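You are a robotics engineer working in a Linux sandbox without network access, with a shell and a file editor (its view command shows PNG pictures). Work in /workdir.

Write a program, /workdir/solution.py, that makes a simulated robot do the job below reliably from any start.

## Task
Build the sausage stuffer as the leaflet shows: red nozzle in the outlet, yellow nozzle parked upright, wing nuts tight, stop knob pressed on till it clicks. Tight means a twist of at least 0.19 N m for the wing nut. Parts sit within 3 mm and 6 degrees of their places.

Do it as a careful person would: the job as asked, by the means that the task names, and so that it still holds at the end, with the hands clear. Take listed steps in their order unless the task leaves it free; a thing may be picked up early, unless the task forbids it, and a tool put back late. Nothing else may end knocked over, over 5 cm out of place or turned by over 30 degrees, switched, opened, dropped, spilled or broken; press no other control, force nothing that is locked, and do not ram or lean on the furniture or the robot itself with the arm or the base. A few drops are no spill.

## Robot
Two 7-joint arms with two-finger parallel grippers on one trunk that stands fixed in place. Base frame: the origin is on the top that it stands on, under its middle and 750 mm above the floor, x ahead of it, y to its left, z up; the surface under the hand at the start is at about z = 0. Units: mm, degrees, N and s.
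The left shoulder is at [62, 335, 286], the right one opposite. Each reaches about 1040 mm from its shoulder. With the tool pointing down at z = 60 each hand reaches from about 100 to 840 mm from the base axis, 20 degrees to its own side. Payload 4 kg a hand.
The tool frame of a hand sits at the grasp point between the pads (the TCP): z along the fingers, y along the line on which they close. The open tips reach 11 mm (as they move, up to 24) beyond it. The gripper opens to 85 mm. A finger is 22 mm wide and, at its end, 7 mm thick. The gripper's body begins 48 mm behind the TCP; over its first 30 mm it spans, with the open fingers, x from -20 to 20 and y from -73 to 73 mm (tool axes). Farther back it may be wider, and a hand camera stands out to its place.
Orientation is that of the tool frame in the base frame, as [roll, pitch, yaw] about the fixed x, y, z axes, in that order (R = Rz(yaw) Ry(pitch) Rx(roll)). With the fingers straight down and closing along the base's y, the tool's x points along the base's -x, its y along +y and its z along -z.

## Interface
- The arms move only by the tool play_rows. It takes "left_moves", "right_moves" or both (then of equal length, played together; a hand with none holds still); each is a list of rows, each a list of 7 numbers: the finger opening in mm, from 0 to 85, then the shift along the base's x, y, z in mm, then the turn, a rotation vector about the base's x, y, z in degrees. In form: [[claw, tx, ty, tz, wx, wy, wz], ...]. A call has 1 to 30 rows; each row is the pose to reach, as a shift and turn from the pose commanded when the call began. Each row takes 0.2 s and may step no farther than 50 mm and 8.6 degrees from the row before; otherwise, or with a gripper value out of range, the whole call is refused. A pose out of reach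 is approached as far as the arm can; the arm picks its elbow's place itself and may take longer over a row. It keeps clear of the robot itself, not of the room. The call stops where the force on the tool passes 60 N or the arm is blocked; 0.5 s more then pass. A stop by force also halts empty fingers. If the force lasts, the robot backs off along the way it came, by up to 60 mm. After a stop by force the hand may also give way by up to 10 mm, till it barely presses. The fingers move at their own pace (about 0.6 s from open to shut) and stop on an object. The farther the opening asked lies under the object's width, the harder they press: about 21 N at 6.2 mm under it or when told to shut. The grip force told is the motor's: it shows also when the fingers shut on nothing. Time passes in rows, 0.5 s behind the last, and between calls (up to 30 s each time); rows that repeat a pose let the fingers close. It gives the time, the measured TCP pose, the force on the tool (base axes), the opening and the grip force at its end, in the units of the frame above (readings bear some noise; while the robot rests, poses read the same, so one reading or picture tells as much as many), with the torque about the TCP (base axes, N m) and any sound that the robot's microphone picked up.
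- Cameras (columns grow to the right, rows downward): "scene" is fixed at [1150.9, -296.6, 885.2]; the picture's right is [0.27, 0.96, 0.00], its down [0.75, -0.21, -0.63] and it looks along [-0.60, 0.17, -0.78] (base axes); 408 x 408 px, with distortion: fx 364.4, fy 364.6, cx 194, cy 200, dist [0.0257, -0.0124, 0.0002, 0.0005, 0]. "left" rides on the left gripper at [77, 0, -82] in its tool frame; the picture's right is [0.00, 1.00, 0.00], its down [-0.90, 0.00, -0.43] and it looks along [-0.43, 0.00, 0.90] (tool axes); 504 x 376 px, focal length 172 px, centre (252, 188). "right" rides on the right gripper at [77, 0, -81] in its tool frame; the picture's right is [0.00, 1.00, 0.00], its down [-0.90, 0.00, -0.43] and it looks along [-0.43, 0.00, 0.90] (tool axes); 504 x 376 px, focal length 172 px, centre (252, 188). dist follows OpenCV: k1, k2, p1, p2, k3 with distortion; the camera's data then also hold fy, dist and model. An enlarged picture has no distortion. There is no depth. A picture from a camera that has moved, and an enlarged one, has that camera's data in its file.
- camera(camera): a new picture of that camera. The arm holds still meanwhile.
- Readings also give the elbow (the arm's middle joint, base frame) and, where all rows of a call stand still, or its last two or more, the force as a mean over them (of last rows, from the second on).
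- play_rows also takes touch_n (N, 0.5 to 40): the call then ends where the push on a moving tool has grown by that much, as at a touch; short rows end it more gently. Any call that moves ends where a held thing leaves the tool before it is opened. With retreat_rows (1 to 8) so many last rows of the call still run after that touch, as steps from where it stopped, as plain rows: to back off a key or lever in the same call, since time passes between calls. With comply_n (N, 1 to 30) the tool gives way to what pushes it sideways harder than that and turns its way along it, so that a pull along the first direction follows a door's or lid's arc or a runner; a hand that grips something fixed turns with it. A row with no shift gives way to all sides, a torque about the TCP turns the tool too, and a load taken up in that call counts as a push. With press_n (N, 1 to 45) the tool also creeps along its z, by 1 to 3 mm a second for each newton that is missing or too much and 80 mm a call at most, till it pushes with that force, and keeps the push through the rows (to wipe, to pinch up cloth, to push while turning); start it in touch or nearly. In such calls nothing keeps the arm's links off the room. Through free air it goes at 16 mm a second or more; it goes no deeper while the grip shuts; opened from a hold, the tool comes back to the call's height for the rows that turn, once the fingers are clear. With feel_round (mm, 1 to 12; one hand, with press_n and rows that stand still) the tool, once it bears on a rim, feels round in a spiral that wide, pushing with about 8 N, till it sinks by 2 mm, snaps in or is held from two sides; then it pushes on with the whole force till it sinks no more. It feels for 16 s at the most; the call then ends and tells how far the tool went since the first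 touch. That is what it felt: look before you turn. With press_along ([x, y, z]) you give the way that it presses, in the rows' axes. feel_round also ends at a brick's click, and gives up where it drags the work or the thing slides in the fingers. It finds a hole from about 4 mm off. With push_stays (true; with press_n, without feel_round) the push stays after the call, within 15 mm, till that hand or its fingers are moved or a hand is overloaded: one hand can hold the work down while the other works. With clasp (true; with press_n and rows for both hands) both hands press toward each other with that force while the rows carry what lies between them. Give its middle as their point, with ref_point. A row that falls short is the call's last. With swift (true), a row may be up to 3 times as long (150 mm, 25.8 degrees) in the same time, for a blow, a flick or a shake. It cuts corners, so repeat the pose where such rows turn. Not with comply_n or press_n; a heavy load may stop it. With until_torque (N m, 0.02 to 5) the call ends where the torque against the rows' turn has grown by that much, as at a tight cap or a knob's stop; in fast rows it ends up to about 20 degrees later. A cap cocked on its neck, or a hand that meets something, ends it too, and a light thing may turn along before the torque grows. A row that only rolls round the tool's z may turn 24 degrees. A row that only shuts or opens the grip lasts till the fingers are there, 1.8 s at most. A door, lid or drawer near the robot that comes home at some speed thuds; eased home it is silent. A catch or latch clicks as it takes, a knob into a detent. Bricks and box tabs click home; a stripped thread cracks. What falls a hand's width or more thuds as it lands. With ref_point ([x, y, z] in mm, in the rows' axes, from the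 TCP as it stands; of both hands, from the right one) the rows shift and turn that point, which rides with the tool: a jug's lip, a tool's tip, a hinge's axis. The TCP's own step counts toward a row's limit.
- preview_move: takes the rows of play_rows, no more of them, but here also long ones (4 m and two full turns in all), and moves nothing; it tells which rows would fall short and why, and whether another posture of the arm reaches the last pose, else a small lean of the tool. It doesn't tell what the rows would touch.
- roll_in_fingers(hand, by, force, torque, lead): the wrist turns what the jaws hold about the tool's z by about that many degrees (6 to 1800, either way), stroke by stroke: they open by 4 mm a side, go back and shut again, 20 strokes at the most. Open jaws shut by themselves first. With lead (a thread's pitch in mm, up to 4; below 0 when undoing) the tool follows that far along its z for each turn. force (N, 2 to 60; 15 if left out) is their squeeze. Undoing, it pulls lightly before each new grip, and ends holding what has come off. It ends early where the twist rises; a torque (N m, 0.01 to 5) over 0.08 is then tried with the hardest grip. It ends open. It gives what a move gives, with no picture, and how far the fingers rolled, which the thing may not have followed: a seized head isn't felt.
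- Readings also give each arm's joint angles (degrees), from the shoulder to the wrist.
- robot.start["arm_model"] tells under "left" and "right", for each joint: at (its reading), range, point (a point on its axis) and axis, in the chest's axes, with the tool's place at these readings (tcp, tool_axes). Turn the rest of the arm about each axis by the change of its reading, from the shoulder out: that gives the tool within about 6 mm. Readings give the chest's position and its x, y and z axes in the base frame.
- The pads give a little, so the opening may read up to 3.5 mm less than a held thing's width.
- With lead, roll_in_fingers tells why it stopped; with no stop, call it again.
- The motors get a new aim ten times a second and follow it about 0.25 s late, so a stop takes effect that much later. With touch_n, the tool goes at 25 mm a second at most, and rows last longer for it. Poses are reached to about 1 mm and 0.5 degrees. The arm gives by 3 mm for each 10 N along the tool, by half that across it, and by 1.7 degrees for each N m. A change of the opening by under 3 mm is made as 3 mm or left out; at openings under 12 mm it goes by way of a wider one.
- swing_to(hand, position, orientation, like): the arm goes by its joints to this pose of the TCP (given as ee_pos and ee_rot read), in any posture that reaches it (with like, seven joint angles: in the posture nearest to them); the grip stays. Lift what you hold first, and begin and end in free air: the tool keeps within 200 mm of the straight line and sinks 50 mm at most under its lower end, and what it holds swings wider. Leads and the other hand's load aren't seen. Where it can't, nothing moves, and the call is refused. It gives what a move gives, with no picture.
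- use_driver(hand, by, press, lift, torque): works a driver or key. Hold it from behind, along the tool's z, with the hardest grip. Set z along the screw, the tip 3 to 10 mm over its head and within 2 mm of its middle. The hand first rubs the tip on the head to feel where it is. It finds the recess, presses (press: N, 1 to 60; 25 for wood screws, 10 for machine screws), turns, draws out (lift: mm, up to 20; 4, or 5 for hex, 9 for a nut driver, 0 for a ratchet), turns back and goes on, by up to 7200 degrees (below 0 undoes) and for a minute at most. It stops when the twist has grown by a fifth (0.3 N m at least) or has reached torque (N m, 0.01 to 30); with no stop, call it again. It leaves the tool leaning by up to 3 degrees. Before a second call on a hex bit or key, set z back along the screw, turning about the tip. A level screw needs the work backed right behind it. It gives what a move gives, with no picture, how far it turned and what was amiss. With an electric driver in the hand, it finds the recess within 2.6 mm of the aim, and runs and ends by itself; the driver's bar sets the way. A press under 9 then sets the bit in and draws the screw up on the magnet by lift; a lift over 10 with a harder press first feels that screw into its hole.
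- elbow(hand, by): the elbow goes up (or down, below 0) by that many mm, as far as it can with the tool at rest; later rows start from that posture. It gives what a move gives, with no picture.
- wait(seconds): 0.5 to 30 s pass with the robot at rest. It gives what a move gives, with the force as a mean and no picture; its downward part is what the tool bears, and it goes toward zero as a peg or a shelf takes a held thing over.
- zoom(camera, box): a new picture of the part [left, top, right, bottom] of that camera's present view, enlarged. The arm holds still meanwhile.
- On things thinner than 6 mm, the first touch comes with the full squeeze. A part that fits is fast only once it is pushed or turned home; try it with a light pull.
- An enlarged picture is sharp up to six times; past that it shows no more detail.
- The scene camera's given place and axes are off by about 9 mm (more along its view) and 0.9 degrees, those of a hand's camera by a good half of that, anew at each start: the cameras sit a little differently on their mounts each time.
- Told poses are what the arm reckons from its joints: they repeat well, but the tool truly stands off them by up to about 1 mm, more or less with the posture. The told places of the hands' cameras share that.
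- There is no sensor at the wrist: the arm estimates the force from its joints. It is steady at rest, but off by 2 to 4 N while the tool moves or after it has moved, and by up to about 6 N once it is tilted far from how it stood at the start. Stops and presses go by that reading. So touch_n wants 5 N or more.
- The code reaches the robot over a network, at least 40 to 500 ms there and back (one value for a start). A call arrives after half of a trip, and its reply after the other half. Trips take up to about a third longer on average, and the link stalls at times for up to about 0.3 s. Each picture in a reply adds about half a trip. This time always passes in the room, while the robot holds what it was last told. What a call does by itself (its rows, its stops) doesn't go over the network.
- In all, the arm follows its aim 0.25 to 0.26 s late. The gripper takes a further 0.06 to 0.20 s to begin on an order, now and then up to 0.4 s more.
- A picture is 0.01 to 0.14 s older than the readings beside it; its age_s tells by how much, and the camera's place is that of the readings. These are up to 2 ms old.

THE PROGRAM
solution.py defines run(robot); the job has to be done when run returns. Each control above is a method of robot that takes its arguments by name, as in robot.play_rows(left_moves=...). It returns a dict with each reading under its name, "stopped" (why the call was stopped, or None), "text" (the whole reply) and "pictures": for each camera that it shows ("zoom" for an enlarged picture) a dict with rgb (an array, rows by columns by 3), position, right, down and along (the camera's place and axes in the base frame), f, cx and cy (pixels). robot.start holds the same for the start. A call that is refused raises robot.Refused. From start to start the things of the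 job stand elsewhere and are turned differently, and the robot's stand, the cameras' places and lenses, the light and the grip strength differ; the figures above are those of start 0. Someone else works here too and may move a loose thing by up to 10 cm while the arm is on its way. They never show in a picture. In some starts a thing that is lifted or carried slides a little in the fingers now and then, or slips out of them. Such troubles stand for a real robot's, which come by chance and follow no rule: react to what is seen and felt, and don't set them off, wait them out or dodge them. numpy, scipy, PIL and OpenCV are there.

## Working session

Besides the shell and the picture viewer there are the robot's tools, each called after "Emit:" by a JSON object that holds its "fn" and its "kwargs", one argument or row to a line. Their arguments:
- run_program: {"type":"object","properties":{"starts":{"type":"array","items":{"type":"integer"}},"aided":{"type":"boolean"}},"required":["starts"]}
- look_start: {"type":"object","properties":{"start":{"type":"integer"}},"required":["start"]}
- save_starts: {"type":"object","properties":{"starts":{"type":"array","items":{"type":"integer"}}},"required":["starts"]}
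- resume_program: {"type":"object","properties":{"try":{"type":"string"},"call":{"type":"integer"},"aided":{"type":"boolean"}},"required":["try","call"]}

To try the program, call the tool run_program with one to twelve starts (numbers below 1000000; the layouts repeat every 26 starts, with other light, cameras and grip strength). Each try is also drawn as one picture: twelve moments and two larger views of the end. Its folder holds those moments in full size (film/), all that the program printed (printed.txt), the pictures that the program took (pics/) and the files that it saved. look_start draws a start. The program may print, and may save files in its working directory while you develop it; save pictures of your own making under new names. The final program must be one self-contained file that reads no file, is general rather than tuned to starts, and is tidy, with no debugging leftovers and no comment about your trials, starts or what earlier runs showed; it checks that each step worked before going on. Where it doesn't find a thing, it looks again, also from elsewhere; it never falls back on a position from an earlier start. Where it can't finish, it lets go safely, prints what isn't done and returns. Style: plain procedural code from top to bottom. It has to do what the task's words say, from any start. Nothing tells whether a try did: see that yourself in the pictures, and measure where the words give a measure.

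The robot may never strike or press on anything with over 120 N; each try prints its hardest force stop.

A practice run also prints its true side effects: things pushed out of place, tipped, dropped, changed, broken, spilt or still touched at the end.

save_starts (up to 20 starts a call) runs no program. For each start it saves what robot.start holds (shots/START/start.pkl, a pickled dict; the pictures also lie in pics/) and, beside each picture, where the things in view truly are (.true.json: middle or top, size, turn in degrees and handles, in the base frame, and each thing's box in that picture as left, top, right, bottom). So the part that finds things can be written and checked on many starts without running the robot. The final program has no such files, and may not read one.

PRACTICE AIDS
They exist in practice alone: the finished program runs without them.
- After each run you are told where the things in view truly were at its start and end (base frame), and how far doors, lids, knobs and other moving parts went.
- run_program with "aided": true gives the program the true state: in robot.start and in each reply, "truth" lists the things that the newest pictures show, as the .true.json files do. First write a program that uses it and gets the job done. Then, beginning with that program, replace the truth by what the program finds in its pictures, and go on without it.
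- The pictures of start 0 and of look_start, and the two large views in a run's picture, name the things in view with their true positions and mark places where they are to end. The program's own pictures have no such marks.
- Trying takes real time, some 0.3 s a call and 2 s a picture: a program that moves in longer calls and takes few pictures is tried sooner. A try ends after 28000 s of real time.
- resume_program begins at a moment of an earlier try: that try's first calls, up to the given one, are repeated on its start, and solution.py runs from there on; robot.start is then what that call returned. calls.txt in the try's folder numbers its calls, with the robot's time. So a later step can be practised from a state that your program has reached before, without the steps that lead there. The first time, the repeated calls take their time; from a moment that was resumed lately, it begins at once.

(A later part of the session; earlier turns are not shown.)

```bash
cd /workdir && cat src/job.py
```

```text
# ---------------------------------------------------------------- the steps of the leaflet

def step(seat, way, stop, beyond, *stations):
    """How a part goes to its seat, all in the bed's frame.

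    It comes from the direction way, and the hand brings it to stop mm from the seat, pushing beyond mm further.
    Each station on the way is (mm from the seat, the thing that it is lined up with, the point looked at, a radius)."""
    return dict(seat=seat, way=way, stop=stop, beyond=beyond, stations=stations)


def rod_steps(kind, height, stop, beyond):
    return {f"{kind} {k}": step(shift(0, y, height), Z, stop, beyond, (ROD_TOP + 5 - height, "bed", (0, y, 204), 30))
            for k, y in ((1, ROD_Y), (2, -ROD_Y))}


STEPS = {
    "gasket": step(shift(z=49), Z, 14.5, 0, (22.5, "bed", (0, 0, 62), 55)),
    "barrel": step(shift(z=55), Z, 0, 2, (15, "bed", (0, 0, 100), 85)),
    "piston": step(shift(z=62.2), Z, 0, 2, (121, "barrel", (0, 0, 215), 75)),
    "head": step(shift(z=169.2), Z, 0, 2, (84, "piston", (0, 0, 240), 85), (31, "bed", (0, 0, 200), 90)),
    **rod_steps("washer", 185.2, 4.5, 0),
    **rod_steps("nut", 189.7, 7.5, 2),
    "knob": step(shift(z=235), Z, 1.3, 2, (17, "piston", (0, 0, 250), 35)),
    "crank": step(shift(-54, 0, 203.2) @ turn(y=-90) @ turn(z=180), -X, 0, 2, (38, "head", (-90, 0, 195), 60)),
    "red nozzle": step(shift(OUTLET_X - 25.2, 0, OUTLET_Z) @ ALONG_X, X, 0, 3, (32, "bed", (105, 0, 35), 55)),
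    "fork": step(shift(92.8, 0, 14), Z, 0, 2, (42, "bed", (92, 0, 60), 50)),
    "yellow nozzle": step(shift(72.5, -60.2, 14.3), Z, 0, 2, (20, "bed", (72, -60, 50), 55)),
}
PUSHED_AT = {"knob": (0, 0, 28), "crank": (-4, 0, 30.2), "red nozzle": (0, 0, 115), "fork": (0, 0, 70), "yellow nozzle": (0, 0, 115)}
NUTS = ("nut 1", "nut 2")
PITCH = 1.4


def seat_of(name):
    return WORLD["bed"]["pose"] @ STEPS[name]["seat"]


def way_of(name):
    return WORLD["bed"]["pose"][:3, :3] @ STEPS[name]["way"]


def depth_of(name):
    """How far a part is from its seat along its way."""
    return (placed(WORLD[name], tools()) - seat_of(name))[:3, 3] @ way_of(name)


def approach(name):
    """The (cost, pose) goals at which the hand may let go of a part, and the shift from them to its first station."""
    stop, first = STEPS[name]["stop"], STEPS[name]["stations"][0][0]
    spins = [(0, spin) for spin in (SPINS if name in NUTS else symmetries(kind_of(name)))]
    if name == "crank":
        spins = [(angle / 15, turn(z=side * angle)) for angle in range(0, 100, 10) for side in (-1, 1)]
    return [(cost, shift(*way_of(name) * stop) @ seat_of(name) @ spin) for cost, spin in spins], way_of(name) * (first - stop)


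# ---------------------------------------------------------------- taking and setting down

def confirm(name, hand, reach):
    """Corrects the pose of a part that lies about by a close look at it. Gives the correction."""
    thing = WORLD[name]
    before, spot = thing["pose"], middle(thing)
    pics = [look(hand, spot, size(thing) + reach)]
    sure = settle(thing, pics, reach)
    if thing["kind"] in ROUND:
        thing["pose"] = spun_like(thing["pose"], before[:3, 0])
    note('confirm', name, p6(inv(before) @ thing['pose']), sure, inbed(thing['pose'])); shot(pics[0], [thing], 'confirm')  # dev
    if sure < 0.55:
        thing["pose"] = before
        if any(norm(spot - other) < 12 for other in STATE["missed at"]):
            STATE["not at"].setdefault(thing["kind"], []).append(spot)
        STATE["missed at"].append(spot)
        forget(name)
        raise Trouble("it is not where it was seen")
    return inv(before) @ thing["pose"]


def take(name, plan):
    """Picks a part up as planned. Tells whether it lay as the plan had it."""
    thing, hand, grip = WORLD[name], plan["hand"], plan["grip"]
    thing["pose"] = plan["pick"]
    STATE["opening"][hand] = grip["opening"]
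    note('take', name, hand, 'cost', plan['cost'], 'span', grip['span'], 'lean', angle_between((thing['pose'] @ grip['pose'])[:3, 2], -Z))  # dev
    travel(hand, thing["pose"] @ grip["pose"] @ shift(z=-50))
    off = confirm(name, hand, 12)
    if norm(off[:3, 3]) > 3 or norm(rotvec(off)) > 5:
        return False
    glide(hand, thing["pose"] @ grip["pose"] @ shift(z=-33))
    if not creep(hand, thing["pose"] @ grip["pose"], 4, 10) and norm((tool(hand) - thing["pose"] @ grip["pose"])[:3, 3]) > 3.5:
        raise Trouble("the open fingers met something")
    confirm(name, hand, 3)
    if norm((tool(hand) - thing["pose"] @ grip["pose"])[:3, 3]) > 0.6:
        glide(hand, thing["pose"] @ grip["pose"])
    off = inv(tool(hand)) @ thing["pose"] @ grip["pose"]
    set_fingers(hand, 0)
    note('width', width(hand), 'off', p6(off), 'F', force(hand))  # dev
    if not max(grip["span"] - 3.5, EMPTY) < width(hand) < grip["span"] + 2.5:
        raise Trouble(f"the fingers shut to {width(hand):.0f} mm on it, not to {grip['span']:.0f}")
    out = way_out(name)
    thing.update(hand=hand, pose=shift(off[0, 3], 0, off[2, 3]) @ inv(grip["pose"]), misfits=0)
    for key in ("seat", "done", "tamps"):
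        thing.pop(key, None)
    glide(hand, shift(*out) @ aimed(hand), 10)
    return True


def check_grip(thing):
    """Looks how a part sits in the fingers. Gives that as a grip."""
    hand, before = thing["hand"], thing["pose"]
    pics = [look(hand, middle(thing), size(thing) + 12)]
    sure = settle_held(thing, pics)
    note('held', thing['kind'], (thing['pose'] - before)[:3, 3], rotvec(thing['pose'] @ inv(before)), sure); shot(pics[0], [thing], 'held')  # dev
    if sure < 0.35:
        thing["pose"] = before
        raise Trouble("it does not show in the fingers as it was taken")
    return grip_on(thing)


def grip_on(thing):
    return dict(pose=inv(thing["pose"]), span=width(thing["hand"]))


def let_go(thing):
    """Opens the fingers and draws the hand back."""
    hand = thing["hand"]
    thing.update(hand=None, pose=placed(thing, tools()))
    STATE["aimed"][hand] = tool(hand)
    set_fingers(hand, width(hand) + 11)
    glide(hand, aimed(hand) @ shift(z=-45), 16)


def rest_goals(thing, ways):
    return [(cost + 3 * k, shift(z=3) @ T) for k, R in enumerate(ways) for cost, T in resting_goals(thing, R)]


def set_down(name, goals):
    """Sets a held part down on the board."""
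    thing = WORLD[name]
    hand = thing["hand"]
    put = best_put(hand, thing, grip_on(thing), goals, 25 * Z, 3)
    if not put:
        as_held = pointing_down(0) @ shift(*-thing["pose"][:3, 3]) @ thing["pose"]
        put = best_put(hand, thing, grip_on(thing), [(cost + lift, shift(z=lift) @ T) for lift in (0, 12, 24)
                                                     for cost, T in rest_goals(thing, [as_held])], 25 * Z, 1)
    if not put:
        raise Trouble("there is no place to set it down")
    travel(hand, shift(z=25) @ put[1] @ inv(thing["pose"]))
    settle_held(thing, [look(hand, middle(thing), size(thing) + 12)])
    glide(hand, shift(z=8) @ put[1] @ inv(thing["pose"]))
    creep(hand, shift(z=-5) @ put[1] @ inv(thing["pose"]), 2, 8)
    note('set down', name, inbed(placed(thing, tools())), inbed(put[1]))  # dev
    let_go(thing)
    thing["pose"] = shift(z=floor_under(middle(thing)) - lowest(thing["kind"], thing["pose"])) @ thing["pose"]


def way_out(name):
    """The shift that frees a part from its holder or from the stuffer."""
    return way_of(name) * (STEPS[name]["stations"][0][0] + 10 - depth_of(name)) if "seat" in WORLD[name] else 30 * Z


def fetch(name):
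    """Moves a part to a free spot and stands it up, or lays it so that this can be done next. Tells whether a grip was free."""
    thing = WORLD[name]
    goals = rest_goals(thing, RESTS[thing["kind"]][:1])
    plan = choose(thing, all_grips(thing), goals, 25 * Z)
    if not plan:
        handy = [(hand, grip) for hand in HANDS for grip in all_grips(thing) if best_put(hand, thing, grip, goals, 25 * Z)]
        goals = [(cost + 20 * (not any(best_pick(hand, dict(thing, pose=shift(z=-3.3) @ T), grip) for hand, grip in handy)), T)
                 for cost, T in rest_goals(thing, [shift(*-thing["pose"][:3, 3]) @ facing_up(thing)])]
        plan = choose(thing, all_grips(thing), goals, 25 * Z)
    if plan and take(name, plan):
        set_down(name, goals)
    return bool(plan)


def nearest_loose(name, points):
    """The gap from some points to the nearest other part that lies about, and that part."""
    return min(((distance(other["shape"], apply(inv(other["pose"]), points)).min(), key) for key, other in WORLD.items()
                if key in STEPS and key != name and "seat" not in other), default=(1e9, None))


def in_the_way(name):
    """The loose part, if any, that leaves this one or the hand that holds it no room at its place."""
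    thing, (goals, back) = WORLD[name], approach(name)
    ends = [apply(shift(*(back + 22 * way_of(name)) * share) @ seat_of(name), skin(thing["kind"], 6)[0]) for share in (0, 0.5, 1)]
    gap, nearest = nearest_loose(name, np.concatenate(ends))
    if gap < 8 or (gap < 90 and not any(best_put(hand, thing, grip, goals, back) for grip in GRIPS[thing["kind"]] for hand in HANDS)):
        return nearest
    return None


def pick_up(name):
    """Takes a part so that it can go to its place. Where it can't, room is made first, or the part is fetched."""
    first = in_the_way(name)
    plan = None if first else choose(WORLD[name], GRIPS[kind_of(name)], *approach(name))
    first = first or name
    if plan:
        take(name, plan)
    elif not fetch(first):
        gap, neighbour = nearest_loose(first, apply(WORLD[first]["pose"], skin(kind_of(first), 6)[0]))
        if gap > 45 or not fetch(neighbour):
            forget(first)
            raise Trouble(f"no grip on the {kind_of(first)} is free")


# ---------------------------------------------------------------- putting a part in its place

def line_up(name, goal, station):
    """Holds a part in line with its seat at a station, by pictures that show both. The goal is in the bed's frame."""
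    thing, (clear, onto, focus, radius) = WORLD[name], station
    hand, target = thing["hand"], WORLD[onto]
    for looks in range(5):
        bed = WORLD["bed"]["pose"]
        offset = apply(bed, apply(target["seat"], apply(inv(STEPS[onto]["seat"]), focus)) - focus if onto in STEPS else [0, 0, 0]) - bed[:3, 3]
        T = shift(*offset + way_of(name) * (clear - STEPS[name]["stop"])) @ bed @ goal
        T = (spun_like(T, placed(thing, tools())[:3, 0]) if looks and thing["kind"] in ROUND + ("nut",) else T) @ inv(thing["pose"])
        miss = (placed(thing, tools()) - T @ thing["pose"])[:3, 3]
        note('  miss', miss, norm(rotvec(tool(hand) @ inv(T))))  # dev
        if looks and norm(np.cross(miss, way_of(name))) < 0.25 + 0.1 * looks and norm(rotvec(tool(hand) @ inv(T))) < 0.7:
            return
        glide(hand, T, 12)
        pics = [look(hand, apply(bed, focus), radius)]
        a, b = thing["pose"], target["pose"]  # dev
        sure = settle_held(thing, pics)
        fit([([target], [0.7, 0.7, 0.25, 0.01, 0.01, 0.25 if radius > 80 else 0.03])], pics, (1.0, 0.6, 0.35, 0.2))
        target["seat"] = inv(WORLD["bed"]["pose"]) @ target["pose"]
        follow_bed()
        note('line', name, 'held', (thing['pose'] - a)[:3, 3], rotvec(thing['pose'] @ inv(a)), sure, onto, (target['pose'] - b)[:3, 3], match(target, pics))  # dev
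        shot(pics[0], [thing, target], 'line')  # dev


def slide(name, depth, beyond):
    """Moves a held part along its way to a depth; where it bears on a rim before that, it feels for the opening."""
    hand, way = WORLD[name]["hand"], way_of(name)
    for feeling in (False, True):
        if feeling:
            play(hand, [aimed(hand)] * 2, press_n=8, feel_round=4, press_along=(-way).tolist())
        rest = depth_of(name) - depth
        creep(hand, shift(*-way * (rest + beyond)) @ aimed(hand), 2 if rest < 50 else 3.5, 10)
        note('slide', name, 'short', depth_of(name) - depth, 'F', force(hand), 'w', width(hand))  # dev
        if depth_of(name) - depth < 2.2:
            return
    raise Trouble(f"it stopped {depth_of(name) - depth:.0f} mm short of its place")


def put_on(name):
    """Brings a held part to its place, lets go, and looks whether it is there."""
    thing, stations = WORLD[name], STEPS[name]["stations"]
    hand = thing["hand"]
    thing["misfits"] += 1
    for arrived in (False, True):
        grip = check_grip(thing) if arrived else grip_on(thing)
        goals, back = approach(name)
        goals = [(cost + arrived * norm(rotvec(T @ inv(placed(thing, tools())))) / 10, T) for cost, T in goals]
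        put = best_put(hand, thing, grip, goals, back, 2)
        if not put:
            thing["misfits"] += 2
            raise Trouble("it can't go to its place as it sits in the fingers")
        goal = put[1]
        if name in NUTS:
            goal = spun_like(goal, (pointing_down(heading(goal[:3, 3] - SHOULDERS[hand]) + 90) @ thing["pose"])[:3, 0])
        ahead = shift(*back + 22 * way_of(name)) @ goal @ inv(thing["pose"])
        if not arrived or norm(rotvec(ahead @ inv(tool(hand)))) > 20:
            arrive(hand, ahead)
    goal = inv(WORLD["bed"]["pose"]) @ goal
    try:
        for station, following in zip(stations, stations[1:] + (None,)):
            line_up(name, goal, station)
            slide(name, *((following[0], 0) if following else (STEPS[name]["stop"], STEPS[name]["beyond"])))
    except Trouble:
        if width(hand) > EMPTY:
            glide(hand, shift(*way_of(name) * (stations[0][0] + 10 - depth_of(name))) @ tool(hand), 8)
        raise
    if name in NUTS:
        play(hand, rolled(aimed(hand), 180), press_n=4)
        thing.update(hand=None, pose=placed(thing, tools()))
        wind_back(name, hand)
        return
    if name == "knob":
        thing["clicked"] = press_home(hand, -Z, 24, 24)
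    let_go(thing)
    inspect(name, hand)


def press_home(hand, way, farthest, push):
    """Pushes along a way with up to push newtons. Tells whether a click was heard."""
    STATE["heard"].clear()
    creep(hand, shift(*way * farthest) @ aimed(hand), 1.5 if push > 15 else 0.8, push)
    return any("snap" in sound or "click" in sound for sound in STATE["heard"])


def tamp(name, push):
    """Pushes a part home along its way with shut fingers: from above with their tips, else with their narrow side."""
    thing, way = WORLD[name], way_of(name)
    upright = way[2] > 0.5
    thing["tamps"] = thing.get("tamps", 0) + 1

    def touching(side):
        point = apply(thing["pose"], PUSHED_AT[name]) + way * (4 if upright else 15)
        return shift(*point) @ pointing_down(side) @ shift(z=-tip_reach(0))

    sides = range(0, 360, 30) if upright else (heading(way), heading(-way))
    options = [(pose_cost(hand, [touching(side)], 0), hand, side) for hand in HANDS for side in sides]
    best = best_of((cost + (hand != STATE["active"]), hand, side) for cost, hand, side in options if cost is not None)
    if not best:
        raise Trouble("no hand gets at it to push it home")
    _, hand, side = best
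    STATE["opening"][hand] = 40
    arrive(hand, shift(z=30) @ touching(side))
    play(hand, [aimed(hand)] * 2, 0)
    glide(hand, touching(side), 10)
    clicked = press_home(hand, -way, push if name == "knob" else 4 + depth_of(name) + 1.5, push)
    note('tamp', name, 'F', force(hand), 'short', (tool(hand) - touching(side))[:3, 3] @ way + 4 + depth_of(name))  # dev
    glide(hand, touching(side), 10)
    glide(hand, shift(z=30) @ touching(side))
    set_fingers(hand, 60)
    inspect(name, hand)
    return clicked


# ---------------------------------------------------------------- looking whether a part is in its place

def go_and_view(point, earlier):
    """Takes a camera to where it sees a point of the stuffer from outside, and from elsewhere than earlier pictures."""
    outward = (point - WORLD["bed"]["pose"][:3, 3]) * [1, 1, 0]
    options = []
    for hand, side in product(HANDS, range(0, 360, 30)):
        T = shift(*point) @ pointing_down(side) @ shift(80, 0, -115)
        cost = pose_cost(hand, [T], 85)
        if cost is not None:
            alike = sum(np.exp(-angle_between(T[:3, 0], (pic["pose"][:3, 3] - point) * [1, 1, 0]) / 40) for pic in earlier)
            options.append((cost + 5 * alike - T[:3, 0] @ outward / 40 + 0.7 * (hand != STATE["active"]), hand, T))
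    if not options:
        raise Trouble("no camera gets a view of it")
    _, hand, T = best_of(options)
    STATE["opening"][hand] = 85
    arrive(hand, T)
    return hand


def misplacement(name):
    """How far, in mm and degrees, a part is from its seat."""
    thing = WORLD[name]
    seat = min((seat_of(name) @ spin for spin in symmetries(thing["kind"])), key=lambda T: norm(rotvec(inv(T) @ thing["pose"])))
    if thing["kind"] in ROUND + ("nut",):
        seat = spun_like(seat, thing["pose"][:3, 0])
    off, points = inv(seat) @ thing["pose"], [np.zeros(3), np.mean(bounds(thing), axis=0)]
    return norm(apply(off, points) - points).min(), norm(rotvec(off))


def needs_push(name):
    """Whether a part is in line with its seat and short of it, or, if it is the knob, has not clicked yet."""
    thing = WORLD[name]
    if name not in PUSHED_AT or "seat" not in thing or thing.get("tamps", 0) > 2:
        return False
    gap, tilt = misplacement(name)
    if gap > 18 or tilt > 8 or gap - depth_of(name) > 3:
        return False
    return not thing.get("clicked") if name == "knob" else depth_of(name) > (1.5 if name == "crank" and "tamps" not in thing else 2.4)


def fit_on_way(name, pics):
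    """Fits a part that should be at its seat, or on the way there, to pictures. Gives the match."""
    thing, way, seat = WORLD[name], way_of(name), seat_of(name)
    options, last = [], thing["pose"]
    starts = [(0.04, spun_like(seat, last[:3, 0]) if thing["kind"] in ROUND + ("nut",) else seat, 3, 3), (0.0, last, 16, 3)]
    if name == "crank":
        starts += [(0.0, seat @ turn(z=angle), 10, 20) for angle in (-80, -40, 0, 40, 80)]
    for bonus, thing["pose"], reach, swing in starts:
        if not options or best_fit(thing, pics, options) < 0.9:
            narrow_down(thing, pics, reach, (way,), None, way, swing if name == "crank" else 0)
            fit([([thing], [1.2, 1.2, 1.2, 1.5, 1.5, 1.5])], pics, (1.2, 0.7, 0.4, 0.25))
            options.append((bonus, thing["pose"]))
    return best_fit(thing, pics, options)


def inspect(name, hand):
    """Looks, if need be from several sides, where a part has come to sit, and marks it as done if that is its place."""
    thing, pics = WORLD[name], []
    for looks in range(3):
        point = apply(seat_of(name), np.mean(bounds(thing), axis=0))
        if looks:
            hand = go_and_view(point, pics)
        pics.append(look(hand, point, size(thing) + 14))
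        sure = fit_on_way(name, pics[-1:] if looks < 2 else pics[1:])
        thing["seat"] = inv(WORLD["bed"]["pose"]) @ thing["pose"]
        gap, tilt = misplacement(name)
        note('inspect', name, sure, 'gap', gap, 'tilt', tilt, inbed(thing['pose'])); shot(pics[-1], [thing], 'inspect')  # dev
        thing["done"] = sure > 0.6 and gap < 2.9 and tilt < 5
        if thing["done"] or (sure > 0.8 and (looks or needs_push(name))):
            break
    if sure < 0.45:
        forget(name)
        raise Trouble("it does not show where it was put")
    if not thing["done"] and not needs_push(name):
        raise Trouble(f"it sits {gap:.1f} mm and {tilt:.0f} degrees off its place")


# ---------------------------------------------------------------- the wing nuts

def see_nut(name, hand):
    """Looks how high a nut is on its rod and where its wings point."""
    nut = WORLD[name]
    nut["seat"] = inv(WORLD["bed"]["pose"]) @ nut["pose"]
    for reach, swing in ((3, 40), (4, 90), (10, 90)):
        if swing == 90:
            nut["seat"][:2, 3] = STEPS[name]["seat"][:2, 3]
            arrive(hand, aimed(hand))
        pics = [look(hand, middle(nut), 25 + reach)]
        narrow_down(nut, pics, reach, (Z, tool(hand)[:3, 1]), None, Z, swing)
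        fit([([nut], [0.6, 0.6, 1, 0.3, 0.3, 3])], pics, (0.8, 0.4, 0.25, 0.15))
        sure = match(nut, pics)
        note('nut', name, inbed(nut['pose']), sure)  # dev
        if sure < 0.8: shot(pics[0], [nut], 'nut')  # dev
        if sure > 0.75 and norm((nut["pose"] - seat_of(name))[:2, 3]) < 1.8:
            break
    nut["pose"] = shift(*nut["pose"][:3, 3]) @ turn(z=heading(nut["pose"][:3, 0]))
    nut["seat"] = inv(WORLD["bed"]["pose"]) @ nut["pose"]
    if sure < 0.5 and colour_contrast(nut, pics) < 0.15:
        forget(name)
        raise Trouble("it does not show on its rod")


def nut_grip(name, hand):
    """The tool pose that takes a nut between its wings with the wrist wound back, and the turn that is then at hand."""
    T = WORLD[name]["pose"]
    outward = heading(T[:3, 3] - SHOULDERS[hand])
    wound = (heading(T[:3, 1]) - outward + 50) % 180 - 50
    return shift(*T[:3, 3] + Z * (4 + tip_reach(18))) @ pointing_down(outward + wound), min(wound + 100, 180)


def wind_back(name, hand):
    """Brings the open fingers over a nut, wound back for the next stroke, and looks at it from there."""
    grip = nut_grip(name, hand)[0]
    outward = heading(grip[:3, 3] - SHOULDERS[hand])
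    above = shift(z=max(grip[2, 3] + 16 - aimed(hand)[2, 3], 0)) @ aimed(hand)
    back = wrap(heading(above[:3, 0]) - outward) - wrap(heading(grip[:3, 0]) - outward)
    play(hand, [aimed(hand), above] + rolled(above, back) + [shift(z=16) @ grip] * 2, 46)
    STATE["aimed"][hand] = tool(hand)
    see_nut(name, hand)


def reach_nut(name):
    """Brings a hand over a nut on its rod, unless it is there. Gives that hand."""
    active = STATE["active"]
    hand = min(HANDS, key=lambda hand: max(strain(hand, nut_grip(name, hand)[0]), 0.9) + 0.01 * (hand != active))
    if norm((tool(hand) - shift(z=16) @ nut_grip(name, hand)[0])[:3, 3]) > 8:
        STATE["opening"][hand] = 46
        travel(hand, shift(z=30) @ nut_grip(name, hand)[0])
        wind_back(name, hand)
    if norm(rotvec(tool(hand) @ inv(nut_grip(name, hand)[0]))) > 45:
        wind_back(name, hand)
    return hand


def stroke(name, step):
    """Takes a nut and turns it, by step degrees a row. Gives its advance and whether its twist held the hand up."""
    nut, hand = WORLD[name], reach_nut(name)
    grip, angle = nut_grip(name, hand)
    rows = spaced(straight(aimed(hand), shift(z=14) @ grip), 10) + [shift(z=5) @ grip, grip, grip, grip]
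    if not play(hand, rows, [46] * (len(rows) - 1) + [0]) or not 15 < width(hand) < 20.5:
        raise Trouble(f"the fingers did not get round it; they stand at {width(hand):.0f} mm")
    start, before = tool(hand), heading(nut["pose"][:3, 0])
    pressed = dict(press_n=4) if depth_of(name) > 6 else {}
    held_up = not play(hand, rolled(grip, angle, step), until_torque=0.6, **pressed)
    note('rolled', 'F', force(hand), 'moved', (tool(hand) - start)[:3, 3], 'T', STATE['reading'][hand + '_torque'])  # dev
    turned = -heading((tool(hand) @ inv(start))[:3, 0]) % 360
    turned = max(turned - 360 * (turned > 300) - 20 * held_up, 0)
    nut["pose"] = shift(z=-turned / 360 * PITCH) @ nut["pose"] @ turn(z=-turned)
    wind_back(name, hand)
    advance = turned + wrap(2 * (before - turned - heading(nut["pose"][:3, 0]))) / 2
    note('stroke', name, 'turned', turned, 'advance', advance, held_up, 'depth', depth_of(name))  # dev
    return advance, held_up


def run_down(name):
    """Screws a nut down its rod till it is near its washer."""
    depths = [depth_of(name)]
    while depths[-1] > 0.3:
        held_up = stroke(name, 22 if depths[-1] > 1.5 else 10)[1]
        depths.append(depth_of(name))
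        if held_up and depths[-1] < 2.4:
            break
        if len(depths) > 5 and depths[-6] - depths[-1] < 1:
            raise Trouble(f"it turns no further down its rod, {depths[-1]:.1f} mm over its place")
    WORLD[name]["done"] = True


def tighten():
    """Tightens the nuts in turn, till each holds the hand up at once."""
    for name in NUTS:
        mount(name)
    firm = 0
    for name in NUTS[::-1] * 8:
        advance, held_up = stroke(name, 6)
        firm = firm + 1 if held_up and advance < 45 and depth_of(name) < 2.4 else 0
        if firm == 2:
            return True
    raise Trouble("the wing nuts do not get tight")


# ---------------------------------------------------------------- the job

def recover():
    """Takes stock after a mishap, and draws an empty hand back from whatever it is at."""
    ask("wait", seconds=0.5)
    for hand in HANDS:
        STATE["aimed"][hand] = tool(hand)
        thing = load(hand)
        if thing and width(hand) < EMPTY:
            forget(next(name for name in WORLD if WORLD[name] is thing))
        if hand == STATE["active"] and not load(hand):
            if STATE["opening"][hand] == 0:
                set_fingers(hand, width(hand) + 14)
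            if clearances(hand, [tool(hand)], width(hand)).min() < 12:
                glide(hand, aimed(hand) @ shift(z=-40), 16)


def keep_at(what, action, tries):
    """Repeats an action till it tells that it is through; after a mishap it goes on from how things then stand."""
    for _ in range(tries):
        try:
            while not action():
                pass
            return
        except Trouble as trouble:
            print(f"{what}: {trouble}")
            recover()
    raise Trouble(f"gave up on the {what}")


def advance(name):
    """Does what is next for a part. Tells whether it is in its place."""
    thing = WORLD.get(name)
    STATE["moves"] += 1
    if STATE["moves"] > 12:
        STATE["moves"] = 0
        raise Trouble("there is no headway with it")
    held = next((key for key in WORLD if WORLD[key]["hand"]), None)
    if held == name and thing["misfits"] < 3:
        put_on(name)
    elif held:
        set_down(held, rest_goals(WORLD[held], RESTS[kind_of(held)][:3]))
    elif not thing or STATE["last seen"]:
        search(next(iter(STATE["last seen"]), name))
    elif needs_push(name):
        thing["clicked"] = tamp(name, 22 + 3 * thing.get("tamps", 0) if name == "knob" else 9)
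    elif thing.get("done"):
        return True
    elif name in NUTS and "seat" in thing:
        run_down(name)
    else:
        pick_up(name)
    return False


def mount(name):
    STATE["moves"] = 0
    keep_at(name, lambda: advance(name), 8)


def clear_hands():
    """Sets down what is still held and parks both hands."""
    for name in [name for name in WORLD if WORLD[name]["hand"]]:
        set_down(name, rest_goals(WORLD[name], RESTS[kind_of(name)]))
    if STATE["active"]:
        park(STATE["active"])
    return True


def run(robot):
    to_do = list(STEPS)
    to_do.insert(to_do.index("knob"), "tightening")
    try:
        wake(robot)
        keep_at("survey", lambda: explore() or True, 3)
        while to_do:
            if to_do[0] == "tightening":
                keep_at("tightening", tighten, 3)
            else:
                mount(to_do[0])
            to_do.pop(0)
    except Trouble as trouble:
        print(f"Stopped: {trouble}. Not done: {', '.join(to_do)}.")
    try:
        keep_at("last move", clear_hands, 3)
    except Trouble as trouble:
        print(f"The hands are not clear: {trouble}.")
```

```bash
cd /workdir && cat src/see.py src/scene.py
```

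```text
# ---------------------------------------------------------------- fitting shapes to pictures

HANDS = ("left", "right")
WORLD = {}
CAMERAS = {}


def new_thing(kind, pose, hand=None, shape=None):
    """A thing's pose is in the base frame, or in the tool frame of the hand that holds it."""
    return dict(kind=kind, shape=SHAPES[kind] if shape is None else shape, pose=pose, hand=hand)


def placed(thing, tools):
    return tools[thing["hand"]] @ thing["pose"] if thing["hand"] else thing["pose"]


def bounds(thing):
    ends = corners(thing["shape"], np.eye(4))
    return ends.min(0), ends.max(0)


def size(thing):
    return norm(np.ptp(bounds(thing), axis=0)) / 2


def aim(pic):
    pic["pose"] = pic["told"] @ CAMERAS[pic["camera"]]["pose"]
    return pic["pose"][:3, 3]


def screens_in(pic, but=()):
    """All that may hide something in a picture."""
    screens = [(thing["shape"], placed(thing, pic["tools"])) for thing in WORLD.values()
               if not any(thing is other for other in but)]
    for hand, width in pic["widths"].items():
        screens.append((pad_shape(round(width, 1)) + link_shape(round(width)), pic["tools"][hand]))
        if hand != pic["camera"]:
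            screens.append((WRIST_SHAPE, pic["tools"][hand]))
    return screens


def visible_edges(pic, shape, T, screens, fine=True):
    """The edge points of a shape that a picture shows: base points, pixels, normals there, and lengths in pixels."""
    eye = pic["pose"][:3, 3]
    points, ways, lengths, shows = shape_edges(shape, apply(inv(T), eye), *((48, 10) if fine else (24, 5)))
    points, ways, lengths = points[shows], ways[shows] @ T[:3, :3].T, lengths[shows]
    world = apply(T, points)
    pixels, depth = project(pic, world)
    keep = inside(pic, pixels, 4) & (depth > 30) & (distance(shape, points) > -0.35)
    keep[keep] = ~hidden(world[keep], eye, [(shape, T)] + screens)
    along = (project(pic, world[keep] + 0.1 * ways[keep])[0] - pixels[keep]) * 10
    return world[keep], pixels[keep], unit(along)[:, ::-1] * [1, -1], norm(along) * lengths[keep]


def nudged(T, step, centre):
    return shift(*step[:3]) @ about(centre, turn(*step[3:])) @ T


def fit(groups, pics, spreads):
    """Moves groups of things, or cameras, till the things' edges lie on those of the pictures.

    A group is (things, sigma): they move as one, by about sigma (three shifts and three turns) at most.
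    The spreads, in mm, say how far from the model an edge is looked for in each round."""
    prior = 1 / np.concatenate([sigma for _, sigma in groups]).astype(float) ** 2
    moved = np.zeros(len(prior))
    for spread in spreads:
        blocks = []
        for pic in pics:
            aim(pic)
            for k, (things, _) in enumerate(groups):
                for thing in things:
                    if thing["shape"]:
                        blocks.append(fit_block(pic, thing, k, groups, spread))
        blocks = [block for block in blocks if block]
        step = np.zeros(len(prior))
        for _ in range(3):
            H, g = np.diag(prior), -prior * (moved + step)
            for pic, pixels, normals, J, weight, reach in blocks:
                offset, sure = match_edges(pic, pixels + normals * (J @ step)[:, None], normals, reach)
                w = weight * sure
                H, g = H + (J.T * w) @ J, g + (J.T * w) @ offset
            step += np.linalg.solve(H, g)
        moved += step
        for (things, _), part in zip(groups, step.reshape(-1, 6)):
            centre = things[0]["pose"][:3, 3].copy()
            for thing in things:
                thing["pose"] = nudged(thing["pose"], part, centre)
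    for pic in pics:
        aim(pic)


def fit_block(pic, thing, k, groups, spread):
    """The edge points of one thing in one picture, and how they move across their edges with each unknown."""
    if thing["kind"] == "pads" and thing["hand"] != pic["camera"]:
        return None
    screens = [] if thing["kind"] == "pads" else screens_in(pic, [thing])
    world, pixels, normals, lengths = visible_edges(pic, thing["shape"], placed(thing, pic["tools"]), screens)
    if len(world) < 5:
        return None
    local = apply(inv(pic["pose"]), world)
    pull = np.column_stack([normals, -(normals * local[:, :2]).sum(1) / local[:, 2]]) * pic["f"] / local[:, 2:]
    pull = pull @ pic["pose"][:3, :3].T
    J = np.zeros((len(world), 6 * len(groups)))
    for i, (things, _) in enumerate(groups):
        if i == k:
            frame, sign = pic["tools"][thing["hand"]] if thing["hand"] else np.eye(4), 1
        elif things[0] is CAMERAS[pic["camera"]]:
            frame, sign = pic["told"], -1
        else:
            continue
        way = sign * pull @ frame[:3, :3]
        arm = apply(inv(frame), world) - things[0]["pose"][:3, 3]
        J[:, 6 * i:6 * i + 6] = np.column_stack([way, np.radians(np.cross(arm, way))])
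    scale = pic["f"] / np.median(local[:, 2])
    weight = np.minimum(lengths / 6, 2)
    weight *= min(1, 1.2 * size(thing) / weight.sum()) / max(max(spread, 0.2) * scale, 1.2) ** 2
    return pic, pixels, normals, J, weight, max(spread * scale, 0.9)


def edge_maps(pic, blur):
    """Direction of the picture's edges as a doubled angle, weak edges counting less, smeared over blur pixels."""
    blur = max(round(2 * np.log2(max(blur, 0.7))), -1)
    if blur not in pic["edges"]:
        size = 2 ** (blur / 2)
        smooth = cv2.GaussianBlur(np.log(pic["rgb"].astype(np.float32) + 14), (0, 0), max(0.8, size / 2))
        grey = smooth.mean(-1, keepdims=True)
        layers = np.concatenate([grey, smooth - grey], -1)
        gx, gy = (cv2.Sobel(layers, cv2.CV_32F, *order) / 8 * (max(0.8, size / 2) + 0.6) for order in ((1, 0), (0, 1)))
        xx, yy, xy = (gx * gx).sum(-1), (gy * gy).sum(-1), (gx * gy).sum(-1)
        field = np.dstack([xx - yy, 2 * xy]) / (xx + yy + 0.04 ** 2)[..., None]
        pic["edges"][blur] = cv2.GaussianBlur(field, (0, 0), size * 0.7)
    return pic["edges"][blur]


def edge_scores(pic, world, normals, lengths, shifts, blur):
    """For each shift of the edge points, the length of edge (in pixels) that the picture bears out."""
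    field = sample(edge_maps(pic, blur), project(pic, world + shifts[:, None])[0])
    doubled = np.column_stack([normals[:, 0] ** 2 - normals[:, 1] ** 2, 2 * normals[:, 0] * normals[:, 1]])
    return (field * doubled).sum(-1) @ lengths


def grid(reach, step, axes=(X, Y)):
    line = np.arange(-np.ceil(reach / step), np.ceil(reach / step) + 1) * step
    steps = np.array(list(product(line, repeat=len(axes))))
    return steps[norm(steps) <= reach + step / 2] @ np.array(axes)


def scan(thing, pics, poses, shifts, step):
    """The best of some poses, each tried with all the shifts, by the edges that the pictures bear out."""
    best = (-np.inf, thing["pose"])
    screens = [screens_in(pic, [thing]) for pic in pics]
    for T in poses:
        scores = np.zeros(len(shifts))
        for pic, in_front in zip(pics, screens):
            aim(pic)
            frame = pic["tools"][thing["hand"]] if thing["hand"] else np.eye(4)
            world, _, normals, lengths = visible_edges(pic, thing["shape"], frame @ T, in_front, False)
            if len(world):
                scale = pic["f"] / np.median(project(pic, world)[1])
                scores += edge_scores(pic, world, normals, lengths, shifts @ frame[:3, :3].T, 0.6 * step * scale)
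                scores -= 0.1 * lengths.sum()
        if scores.max() > best[0]:
            best = scores.max(), shift(*shifts[np.argmax(scores)]) @ T
    return best


def narrow_down(thing, pics, reach, axes, pivot=None, axis=Z, swing=0):
    """Scans ever more finely for a thing, up to reach mm along the axes and swing degrees about an axis."""
    radius = size(thing) * 2 / 3
    pivot = apply(inv(thing["pose"]), thing["pose"][:3, 3] if pivot is None else pivot)
    while True:
        step = max(reach / (6 if len(axes) < 3 else 4), 0.35)
        count = int(min(np.ceil(swing / np.degrees(1.3 * step / radius)), 9))
        centre = apply(thing["pose"], pivot)
        poses = [about(centre, turn(*axis * angle)) @ thing["pose"] for angle in np.linspace(-swing, swing, 2 * count + 1)]
        thing["pose"] = scan(thing, pics, poses, grid(reach, step, axes), step)[1]
        if step < 0.55:
            return
        reach, swing = 1.8 * step, 1.3 * swing / max(count, 1)


def agreement(thing, pics):
    """The share (0 to 1) of a thing's visible edges that the pictures bear out."""
    found = total = 0.0
    for pic in pics:
        aim(pic)
        screens = [] if thing["kind"] == "pads" else screens_in(pic, [thing])
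        world, pixels, normals, lengths = visible_edges(pic, thing["shape"], placed(thing, pic["tools"]), screens)
        if len(world):
            scale = pic["f"] / np.median(project(pic, world)[1])
            found += edge_scores(pic, world, normals, lengths, np.zeros((1, 3)), max(0.3 * scale, 0.7))[0]
            total += lengths.sum()
    return found / max(total, 40)


def in_view(thing, pic):
    """The length in mm of those edges of a thing that a picture should show."""
    aim(pic)
    world, _, _, lengths = visible_edges(pic, thing["shape"], placed(thing, pic["tools"]), screens_in(pic, [thing]), False)
    return lengths @ project(pic, world)[1] / pic["f"]


def calibrate_on_pads(hand, pics):
    """A first correction of a hand camera's told place, from where it sees its own finger pads."""
    pads = new_thing("pads", np.eye(4), hand, pad_shape(round(pics[0]["widths"][hand], 1)))
    for reach, step in ((17, 1.2), (2.5, 0.5)):
        shifts = grid(reach, step, (X, Y, 1.5 * Z))
        scores = 0
        for pic in pics:
            aim(pic)
            world, _, normals, lengths = visible_edges(pic, pads["shape"], pic["tools"][hand], [], False)
            scores = scores + edge_scores(pic, world, normals, lengths, -shifts @ pic["told"][:3, :3].T, 5 * step)
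        CAMERAS[hand]["pose"] = shift(*shifts[np.argmax(scores)]) @ CAMERAS[hand]["pose"]
    fit([([CAMERAS[hand]], [2, 2, 2, 0.5, 0.5, 0.5]), ([pads], [0.05] * 6)], pics, (0.6, 0.4, 0.25, 0.15))
    return pads


# ---------------------------------------------------------------- getting to know the scene

PARTS = ("head", "barrel", "piston", "crank", "red nozzle", "yellow nozzle", "gasket", "fork",
         "washer 1", "washer 2", "knob", "nut 1", "nut 2")


def kind_of(name):
    return name.rstrip(" 12")


def wake(robot):
    STATE["robot"], STATE["reading"] = robot, robot.start
    for hand in HANDS:
        CAMERAS[hand] = dict(shape=[], pose=np.eye(4))
        pic = as_picture(hand, robot.start["pictures"][hand])
        STATE["mount"][hand] = inv(tool(hand)) @ pic["told"], pic["f"], pic["centre"], np.array(pic["rgb"].shape[1::-1])
    for hand in HANDS:
        swing_home(hand)


def over(hand, point, height, side):
    """A tool pose whose camera, on the side given as a heading, looks down on a point from about that height."""
    return raised(hand, shift(*point) @ pointing_down(side) @ shift(0.1 * height - 77, 0, 82 - height), 0)


def nearer_hand(point):
    return min(HANDS, key=lambda hand: norm((point - SHOULDERS[hand])[:2]) - 100 * (hand == STATE["active"]))


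def view_pads(hand):
    pics = [look(hand, apply(tool(hand), [0, side * (width(hand) / 2 + 4), -6]), 30) for side in (-1, 1)]
    return pics, calibrate_on_pads(hand, pics)


def find_bed(hand):
    plane = lattice((120, -650), (950, 650), 6) + BOARD_THICK * Z
    for point in ((450, 0, 0), (450, 280, 0), (400, -180, 0), (620, 100, 0)):
        travel(hand, over(hand, point, 500, -20))
        bed, sure = find("bed", [look(hand, point, 320)], plane)
        if sure > LIKELY:
            WORLD["bed"] = dict(bed, seat=np.eye(4))
            return
    raise Trouble("the stuffer's bed was not found")


def calibrate(hand, pad_pics, pads):
    """Sets a hand's camera right by its own pads and by the bed seen from two sides."""
    bed, pics = WORLD["bed"], []
    centre = apply(bed["pose"], [15, 0, 60])
    for side in (-35, 35):
        travel(hand, raised(hand, shift(*bed["pose"][:3, 3]) @ pointing_down(heading(centre - SHOULDERS[hand]) + side), 345))
        pics.append(look(hand, centre, 120))
    narrow_down(bed, pics, 16, (X, Y), None, Z, 8)
    fit([([bed], [5, 5, 2, 0.05, 0.05, 2]), ([CAMERAS[hand]], [1, 1, 1, 0.5, 0.5, 0.5]), ([pads], [0.05] * 6)],
        pad_pics + pics, (3, 2, 1, 0.5, 0.25, 0.15))
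    bed["pose"] = shift(*bed["pose"][:3, 3]) @ turn(z=heading(bed["pose"][:3, 0]))
    note(hand, 'cam', p6(CAMERAS[hand]['pose']), 'bed', p6(bed['pose']), match(bed, pics), match(pads, pad_pics))  # dev
    if match(bed, pics) < LIKELY:
        raise Trouble(f"the {hand} camera does not show the bed where it was found")


def survey(hand, stops, twist=0):
    """Close and wide pictures from above of the board and its surroundings, taken at stops along its length."""
    frame, close, wide = WORLD.get("board", WORLD["bed"])["pose"], [], []
    side = min((wrap(heading(way * frame[:3, 1])) for way in (-1, 1)), key=abs)
    for along in stops:
        travel(hand, over(hand, apply(frame, [along, -45, 0]), 470, side + twist))
        close += [look(hand, apply(frame, [along, across, 0]), 155) for across in (-150, 60)]
        wide.append(look(hand, frame[:3, 3], 2000))
    return close, wide


def find_parts(pics, least):
    """Adds to the known things those missing parts that the pictures show."""
    for name in PARTS:
        if name not in WORLD:
            thing, sure = find(kind_of(name), pics, board_plane(), STATE["not at"].get(kind_of(name), []))
            note('found', name, sure, inbed(thing['pose']))  # dev
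            if sure > least:
                WORLD[name] = thing


def explore():
    """Sets both cameras right and finds the bed, the board, the leaflet and the parts."""
    close, wide, stops = [], [], {-360, -180, 0, 180, 360}
    for hand in HANDS:
        travel(hand, over(hand, (450, 0, 0), 500, -20 if hand == "left" else 20))
        pads = view_pads(hand)
        if "bed" not in WORLD:
            find_bed(hand)
        calibrate(hand, *pads)
        mine = [along for along in stops if nearer_hand(apply(WORLD["bed"]["pose"], [along, 0, 0])) == hand or hand == "right"]
        stops -= set(mine)
        more = survey(hand, sorted(mine, key=abs))
        close, wide = close + more[0], wide + more[1]
    board, sure = find_board(wide)
    if sure < LIKELY:
        raise Trouble("the board was not found")
    WORLD["board"], WORLD["holders"] = board, new_thing("holders", board["pose"])
    leaflet, sure = find("leaflet", wide, board_plane(400, 10))
    note('leaflet', sure, inbed(leaflet['pose']))  # dev
    if sure > LIKELY:
        WORLD["leaflet"] = leaflet
    find_parts(close, LIKELY)
    for pic in close: shot(pic, [WORLD[n] for n in PARTS if n in WORLD], 'survey')  # dev


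def search(name):
    """Looks for a part round where it was last seen, and then all over the board, from ever other sides."""
    last = STATE["last seen"].pop(name, None)
    pics = []
    for twist in (-30, 30) if last is not None else ():
        point, hand = last * [1, 1, 0], nearer_hand(last)
        travel(hand, over(hand, point, 440, heading(point - SHOULDERS[hand]) + twist))
        pics += [look(hand, point, 170)]
    if pics:
        find_parts(pics, 0.62)
        for pic in pics: shot(pic, [WORLD[n] for n in PARTS if n in WORLD], 'search')  # dev
    for twist, stops in ((0, (-360, -180, 0, 180, 360)), (55, (-430, -270, -90, 90, 270, 430)), (-55, (-400, -200, 0, 200, 400))):
        if name not in WORLD:
            shares = {hand: [along for along in stops if nearer_hand(apply(WORLD["board"]["pose"], [along, 0, 0])) == hand]
                      for hand in HANDS}
            pics = [pic for hand in HANDS for pic in survey(hand, shares[hand], twist)[0]]
            find_parts(pics, LIKELY if twist >= 0 else 0.4)
    if name not in WORLD:
        raise Trouble("it is nowhere to be seen")


def forget(name):
    STATE["last seen"][name] = middle(WORLD[name])
    del WORLD[name]


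# ---------------------------------------------------------------- close looks

def best_fit(thing, pics, options):
    """Keeps that of some (bonus, pose) options which the pictures bear out best. Gives its match."""
    scored = []
    for bonus, thing["pose"] in options:
        scored.append((match(thing, pics) + bonus, bonus, thing["pose"]))
    score, bonus, thing["pose"] = max(scored, key=lambda option: option[0])
    return score - bonus


def at_rest(thing, eye):
    """The poses, seen alike from the eye, in which a thing lies on the floor or its holder."""
    kind, T = thing["kind"], thing["pose"]
    centre, up, usual = middle(thing), T[2, :3], RESTS[kind][0][2, :3]
    if kind in ROUND:
        usual = apply(turn(z=heading(up) - heading(usual)), usual)
    if angle_between(up, usual) < 6 and kind != "fork":
        T = about(centre, tip_onto(T[:3, :3] @ usual, Z)) @ T
    ray = (eye - centre) / (eye - centre)[2]
    rises = [floor - lowest(kind, T) for floor in floors_for(kind, centre)]
    return [shift(*ray * rise) @ T for rise in rises if abs(rise) < 14]


def settle(thing, pics, reach):
    """Fits a thing that lies about to close pictures of it. Gives the match."""
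    options = []
    for bonus, thing["pose"] in [(0.0, thing["pose"])] + [(0.05, T) for T in at_rest(thing, aim(pics[0]))]:
        narrow_down(thing, pics, reach, (X, Y), middle(thing), Z, reach)
        fit([([thing], [1.5, 1.5, 0.5, 0.6, 0.6, 3])], pics, (0.6, 0.35, 0.2))
        options += [(bonus, T) for T in look_alikes(thing)]
    if best_fit(thing, pics, options) < 1:
        fit([([thing], [3, 3, 3, 8, 8, 8])], pics, (1.5, 1, 0.7, 0.5, 0.3, 0.2))
        options.append((-0.08, thing["pose"]))
    return best_fit(thing, pics, options)


def settle_held(thing, pics):
    """Fits the pose of a thing in the fingers, where it may have slid or swung. Gives the match."""
    start, sigma = thing["pose"], [0.6, 0.4, 0.6, 0.8, 1.5, 0.8]
    fit([([thing], sigma)], pics, (0.8, 0.5, 0.3, 0.2))
    options = [(0.06, thing["pose"])]
    for reach, swing in ((4, 5), (14, 25)):
        if best_fit(thing, pics, options) < (1.05 if reach < 5 else 0.8):
            thing["pose"] = start
            narrow_down(thing, pics, reach, (X, Z), 12 * Z, Y, swing)
            fit([([thing], np.multiply(sigma, 3))], pics, (0.5, 0.3, 0.2, 0.2))
            options.append((0.0, thing["pose"]))
    return best_fit(thing, pics, options)


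def assembly():
    return [WORLD["bed"]] + [thing for thing in WORLD.values() if "seat" in thing and thing["kind"] != "bed"]


def follow_bed():
    for thing in assembly():
        thing["pose"] = WORLD["bed"]["pose"] @ thing["seat"]


def fit_bed(pics):
    """Fits the bed, with all that is on it, to pictures. Keeps that, and tells so, if they show it clearly."""
    bed, start = WORLD["bed"], WORLD["bed"]["pose"]
    follow_bed()
    fit([(assembly(), [1.2, 1.2, 0.6, 0.01, 0.01, 0.6])], pics, (1.5, 0.8, 0.4, 0.25))
    note('bed', p6(inv(start) @ bed['pose']), match(bed, pics), in_view(bed, pics[0]))  # dev
    if match(bed, pics) > 0.6 and in_view(bed, pics[0]) > 150:
        return True
    shot(pics[0], assembly(), 'bed')  # dev
    bed["pose"] = start
    follow_bed()
    return False


def find_bed_again(hand):
    """Looks at the bed from above; where it has moved, it is searched for."""
    bed, start = WORLD["bed"], WORLD["bed"]["pose"]
    centre = apply(start, [15, 0, 90])
    for side, height, reach in ((0, 345, 10), (50, 380, 110), (-50, 400, 130)):
        T = shift(*start[:3, 3]) @ pointing_down(heading(centre - SHOULDERS[hand]) + side)
        travel(hand, raised(hand, T @ shift(x=-30), height))
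        pics = [look(hand, centre, 130)]
        if fit_bed(pics):
            return
        pics.append(look(hand, centre, 260))
        whole = new_thing("bed", start)
        others = {name: WORLD.pop(name) for name in list(WORLD) if "seat" in WORLD[name]}
        narrow_down(whole, pics, reach, (X, Y), None, Z, reach / 3 + 5)
        WORLD.update(others)
        bed["pose"] = whole["pose"]
        if fit_bed(pics):
            return
        bed["pose"] = start
        follow_bed()
    raise Trouble("the bed does not show where it stood")


def arrive(hand, goal):
    """Takes a hand to a pose at the stuffer, and makes sure where the stuffer stands."""
    goal = inv(WORLD["bed"]["pose"]) @ goal
    travel(hand, WORLD["bed"]["pose"] @ goal)
    if not fit_bed([look(hand, apply(WORLD["bed"]["pose"], [15, 0, 90]), 130)]):
        find_bed_again(hand)
        travel(hand, WORLD["bed"]["pose"] @ goal)
```

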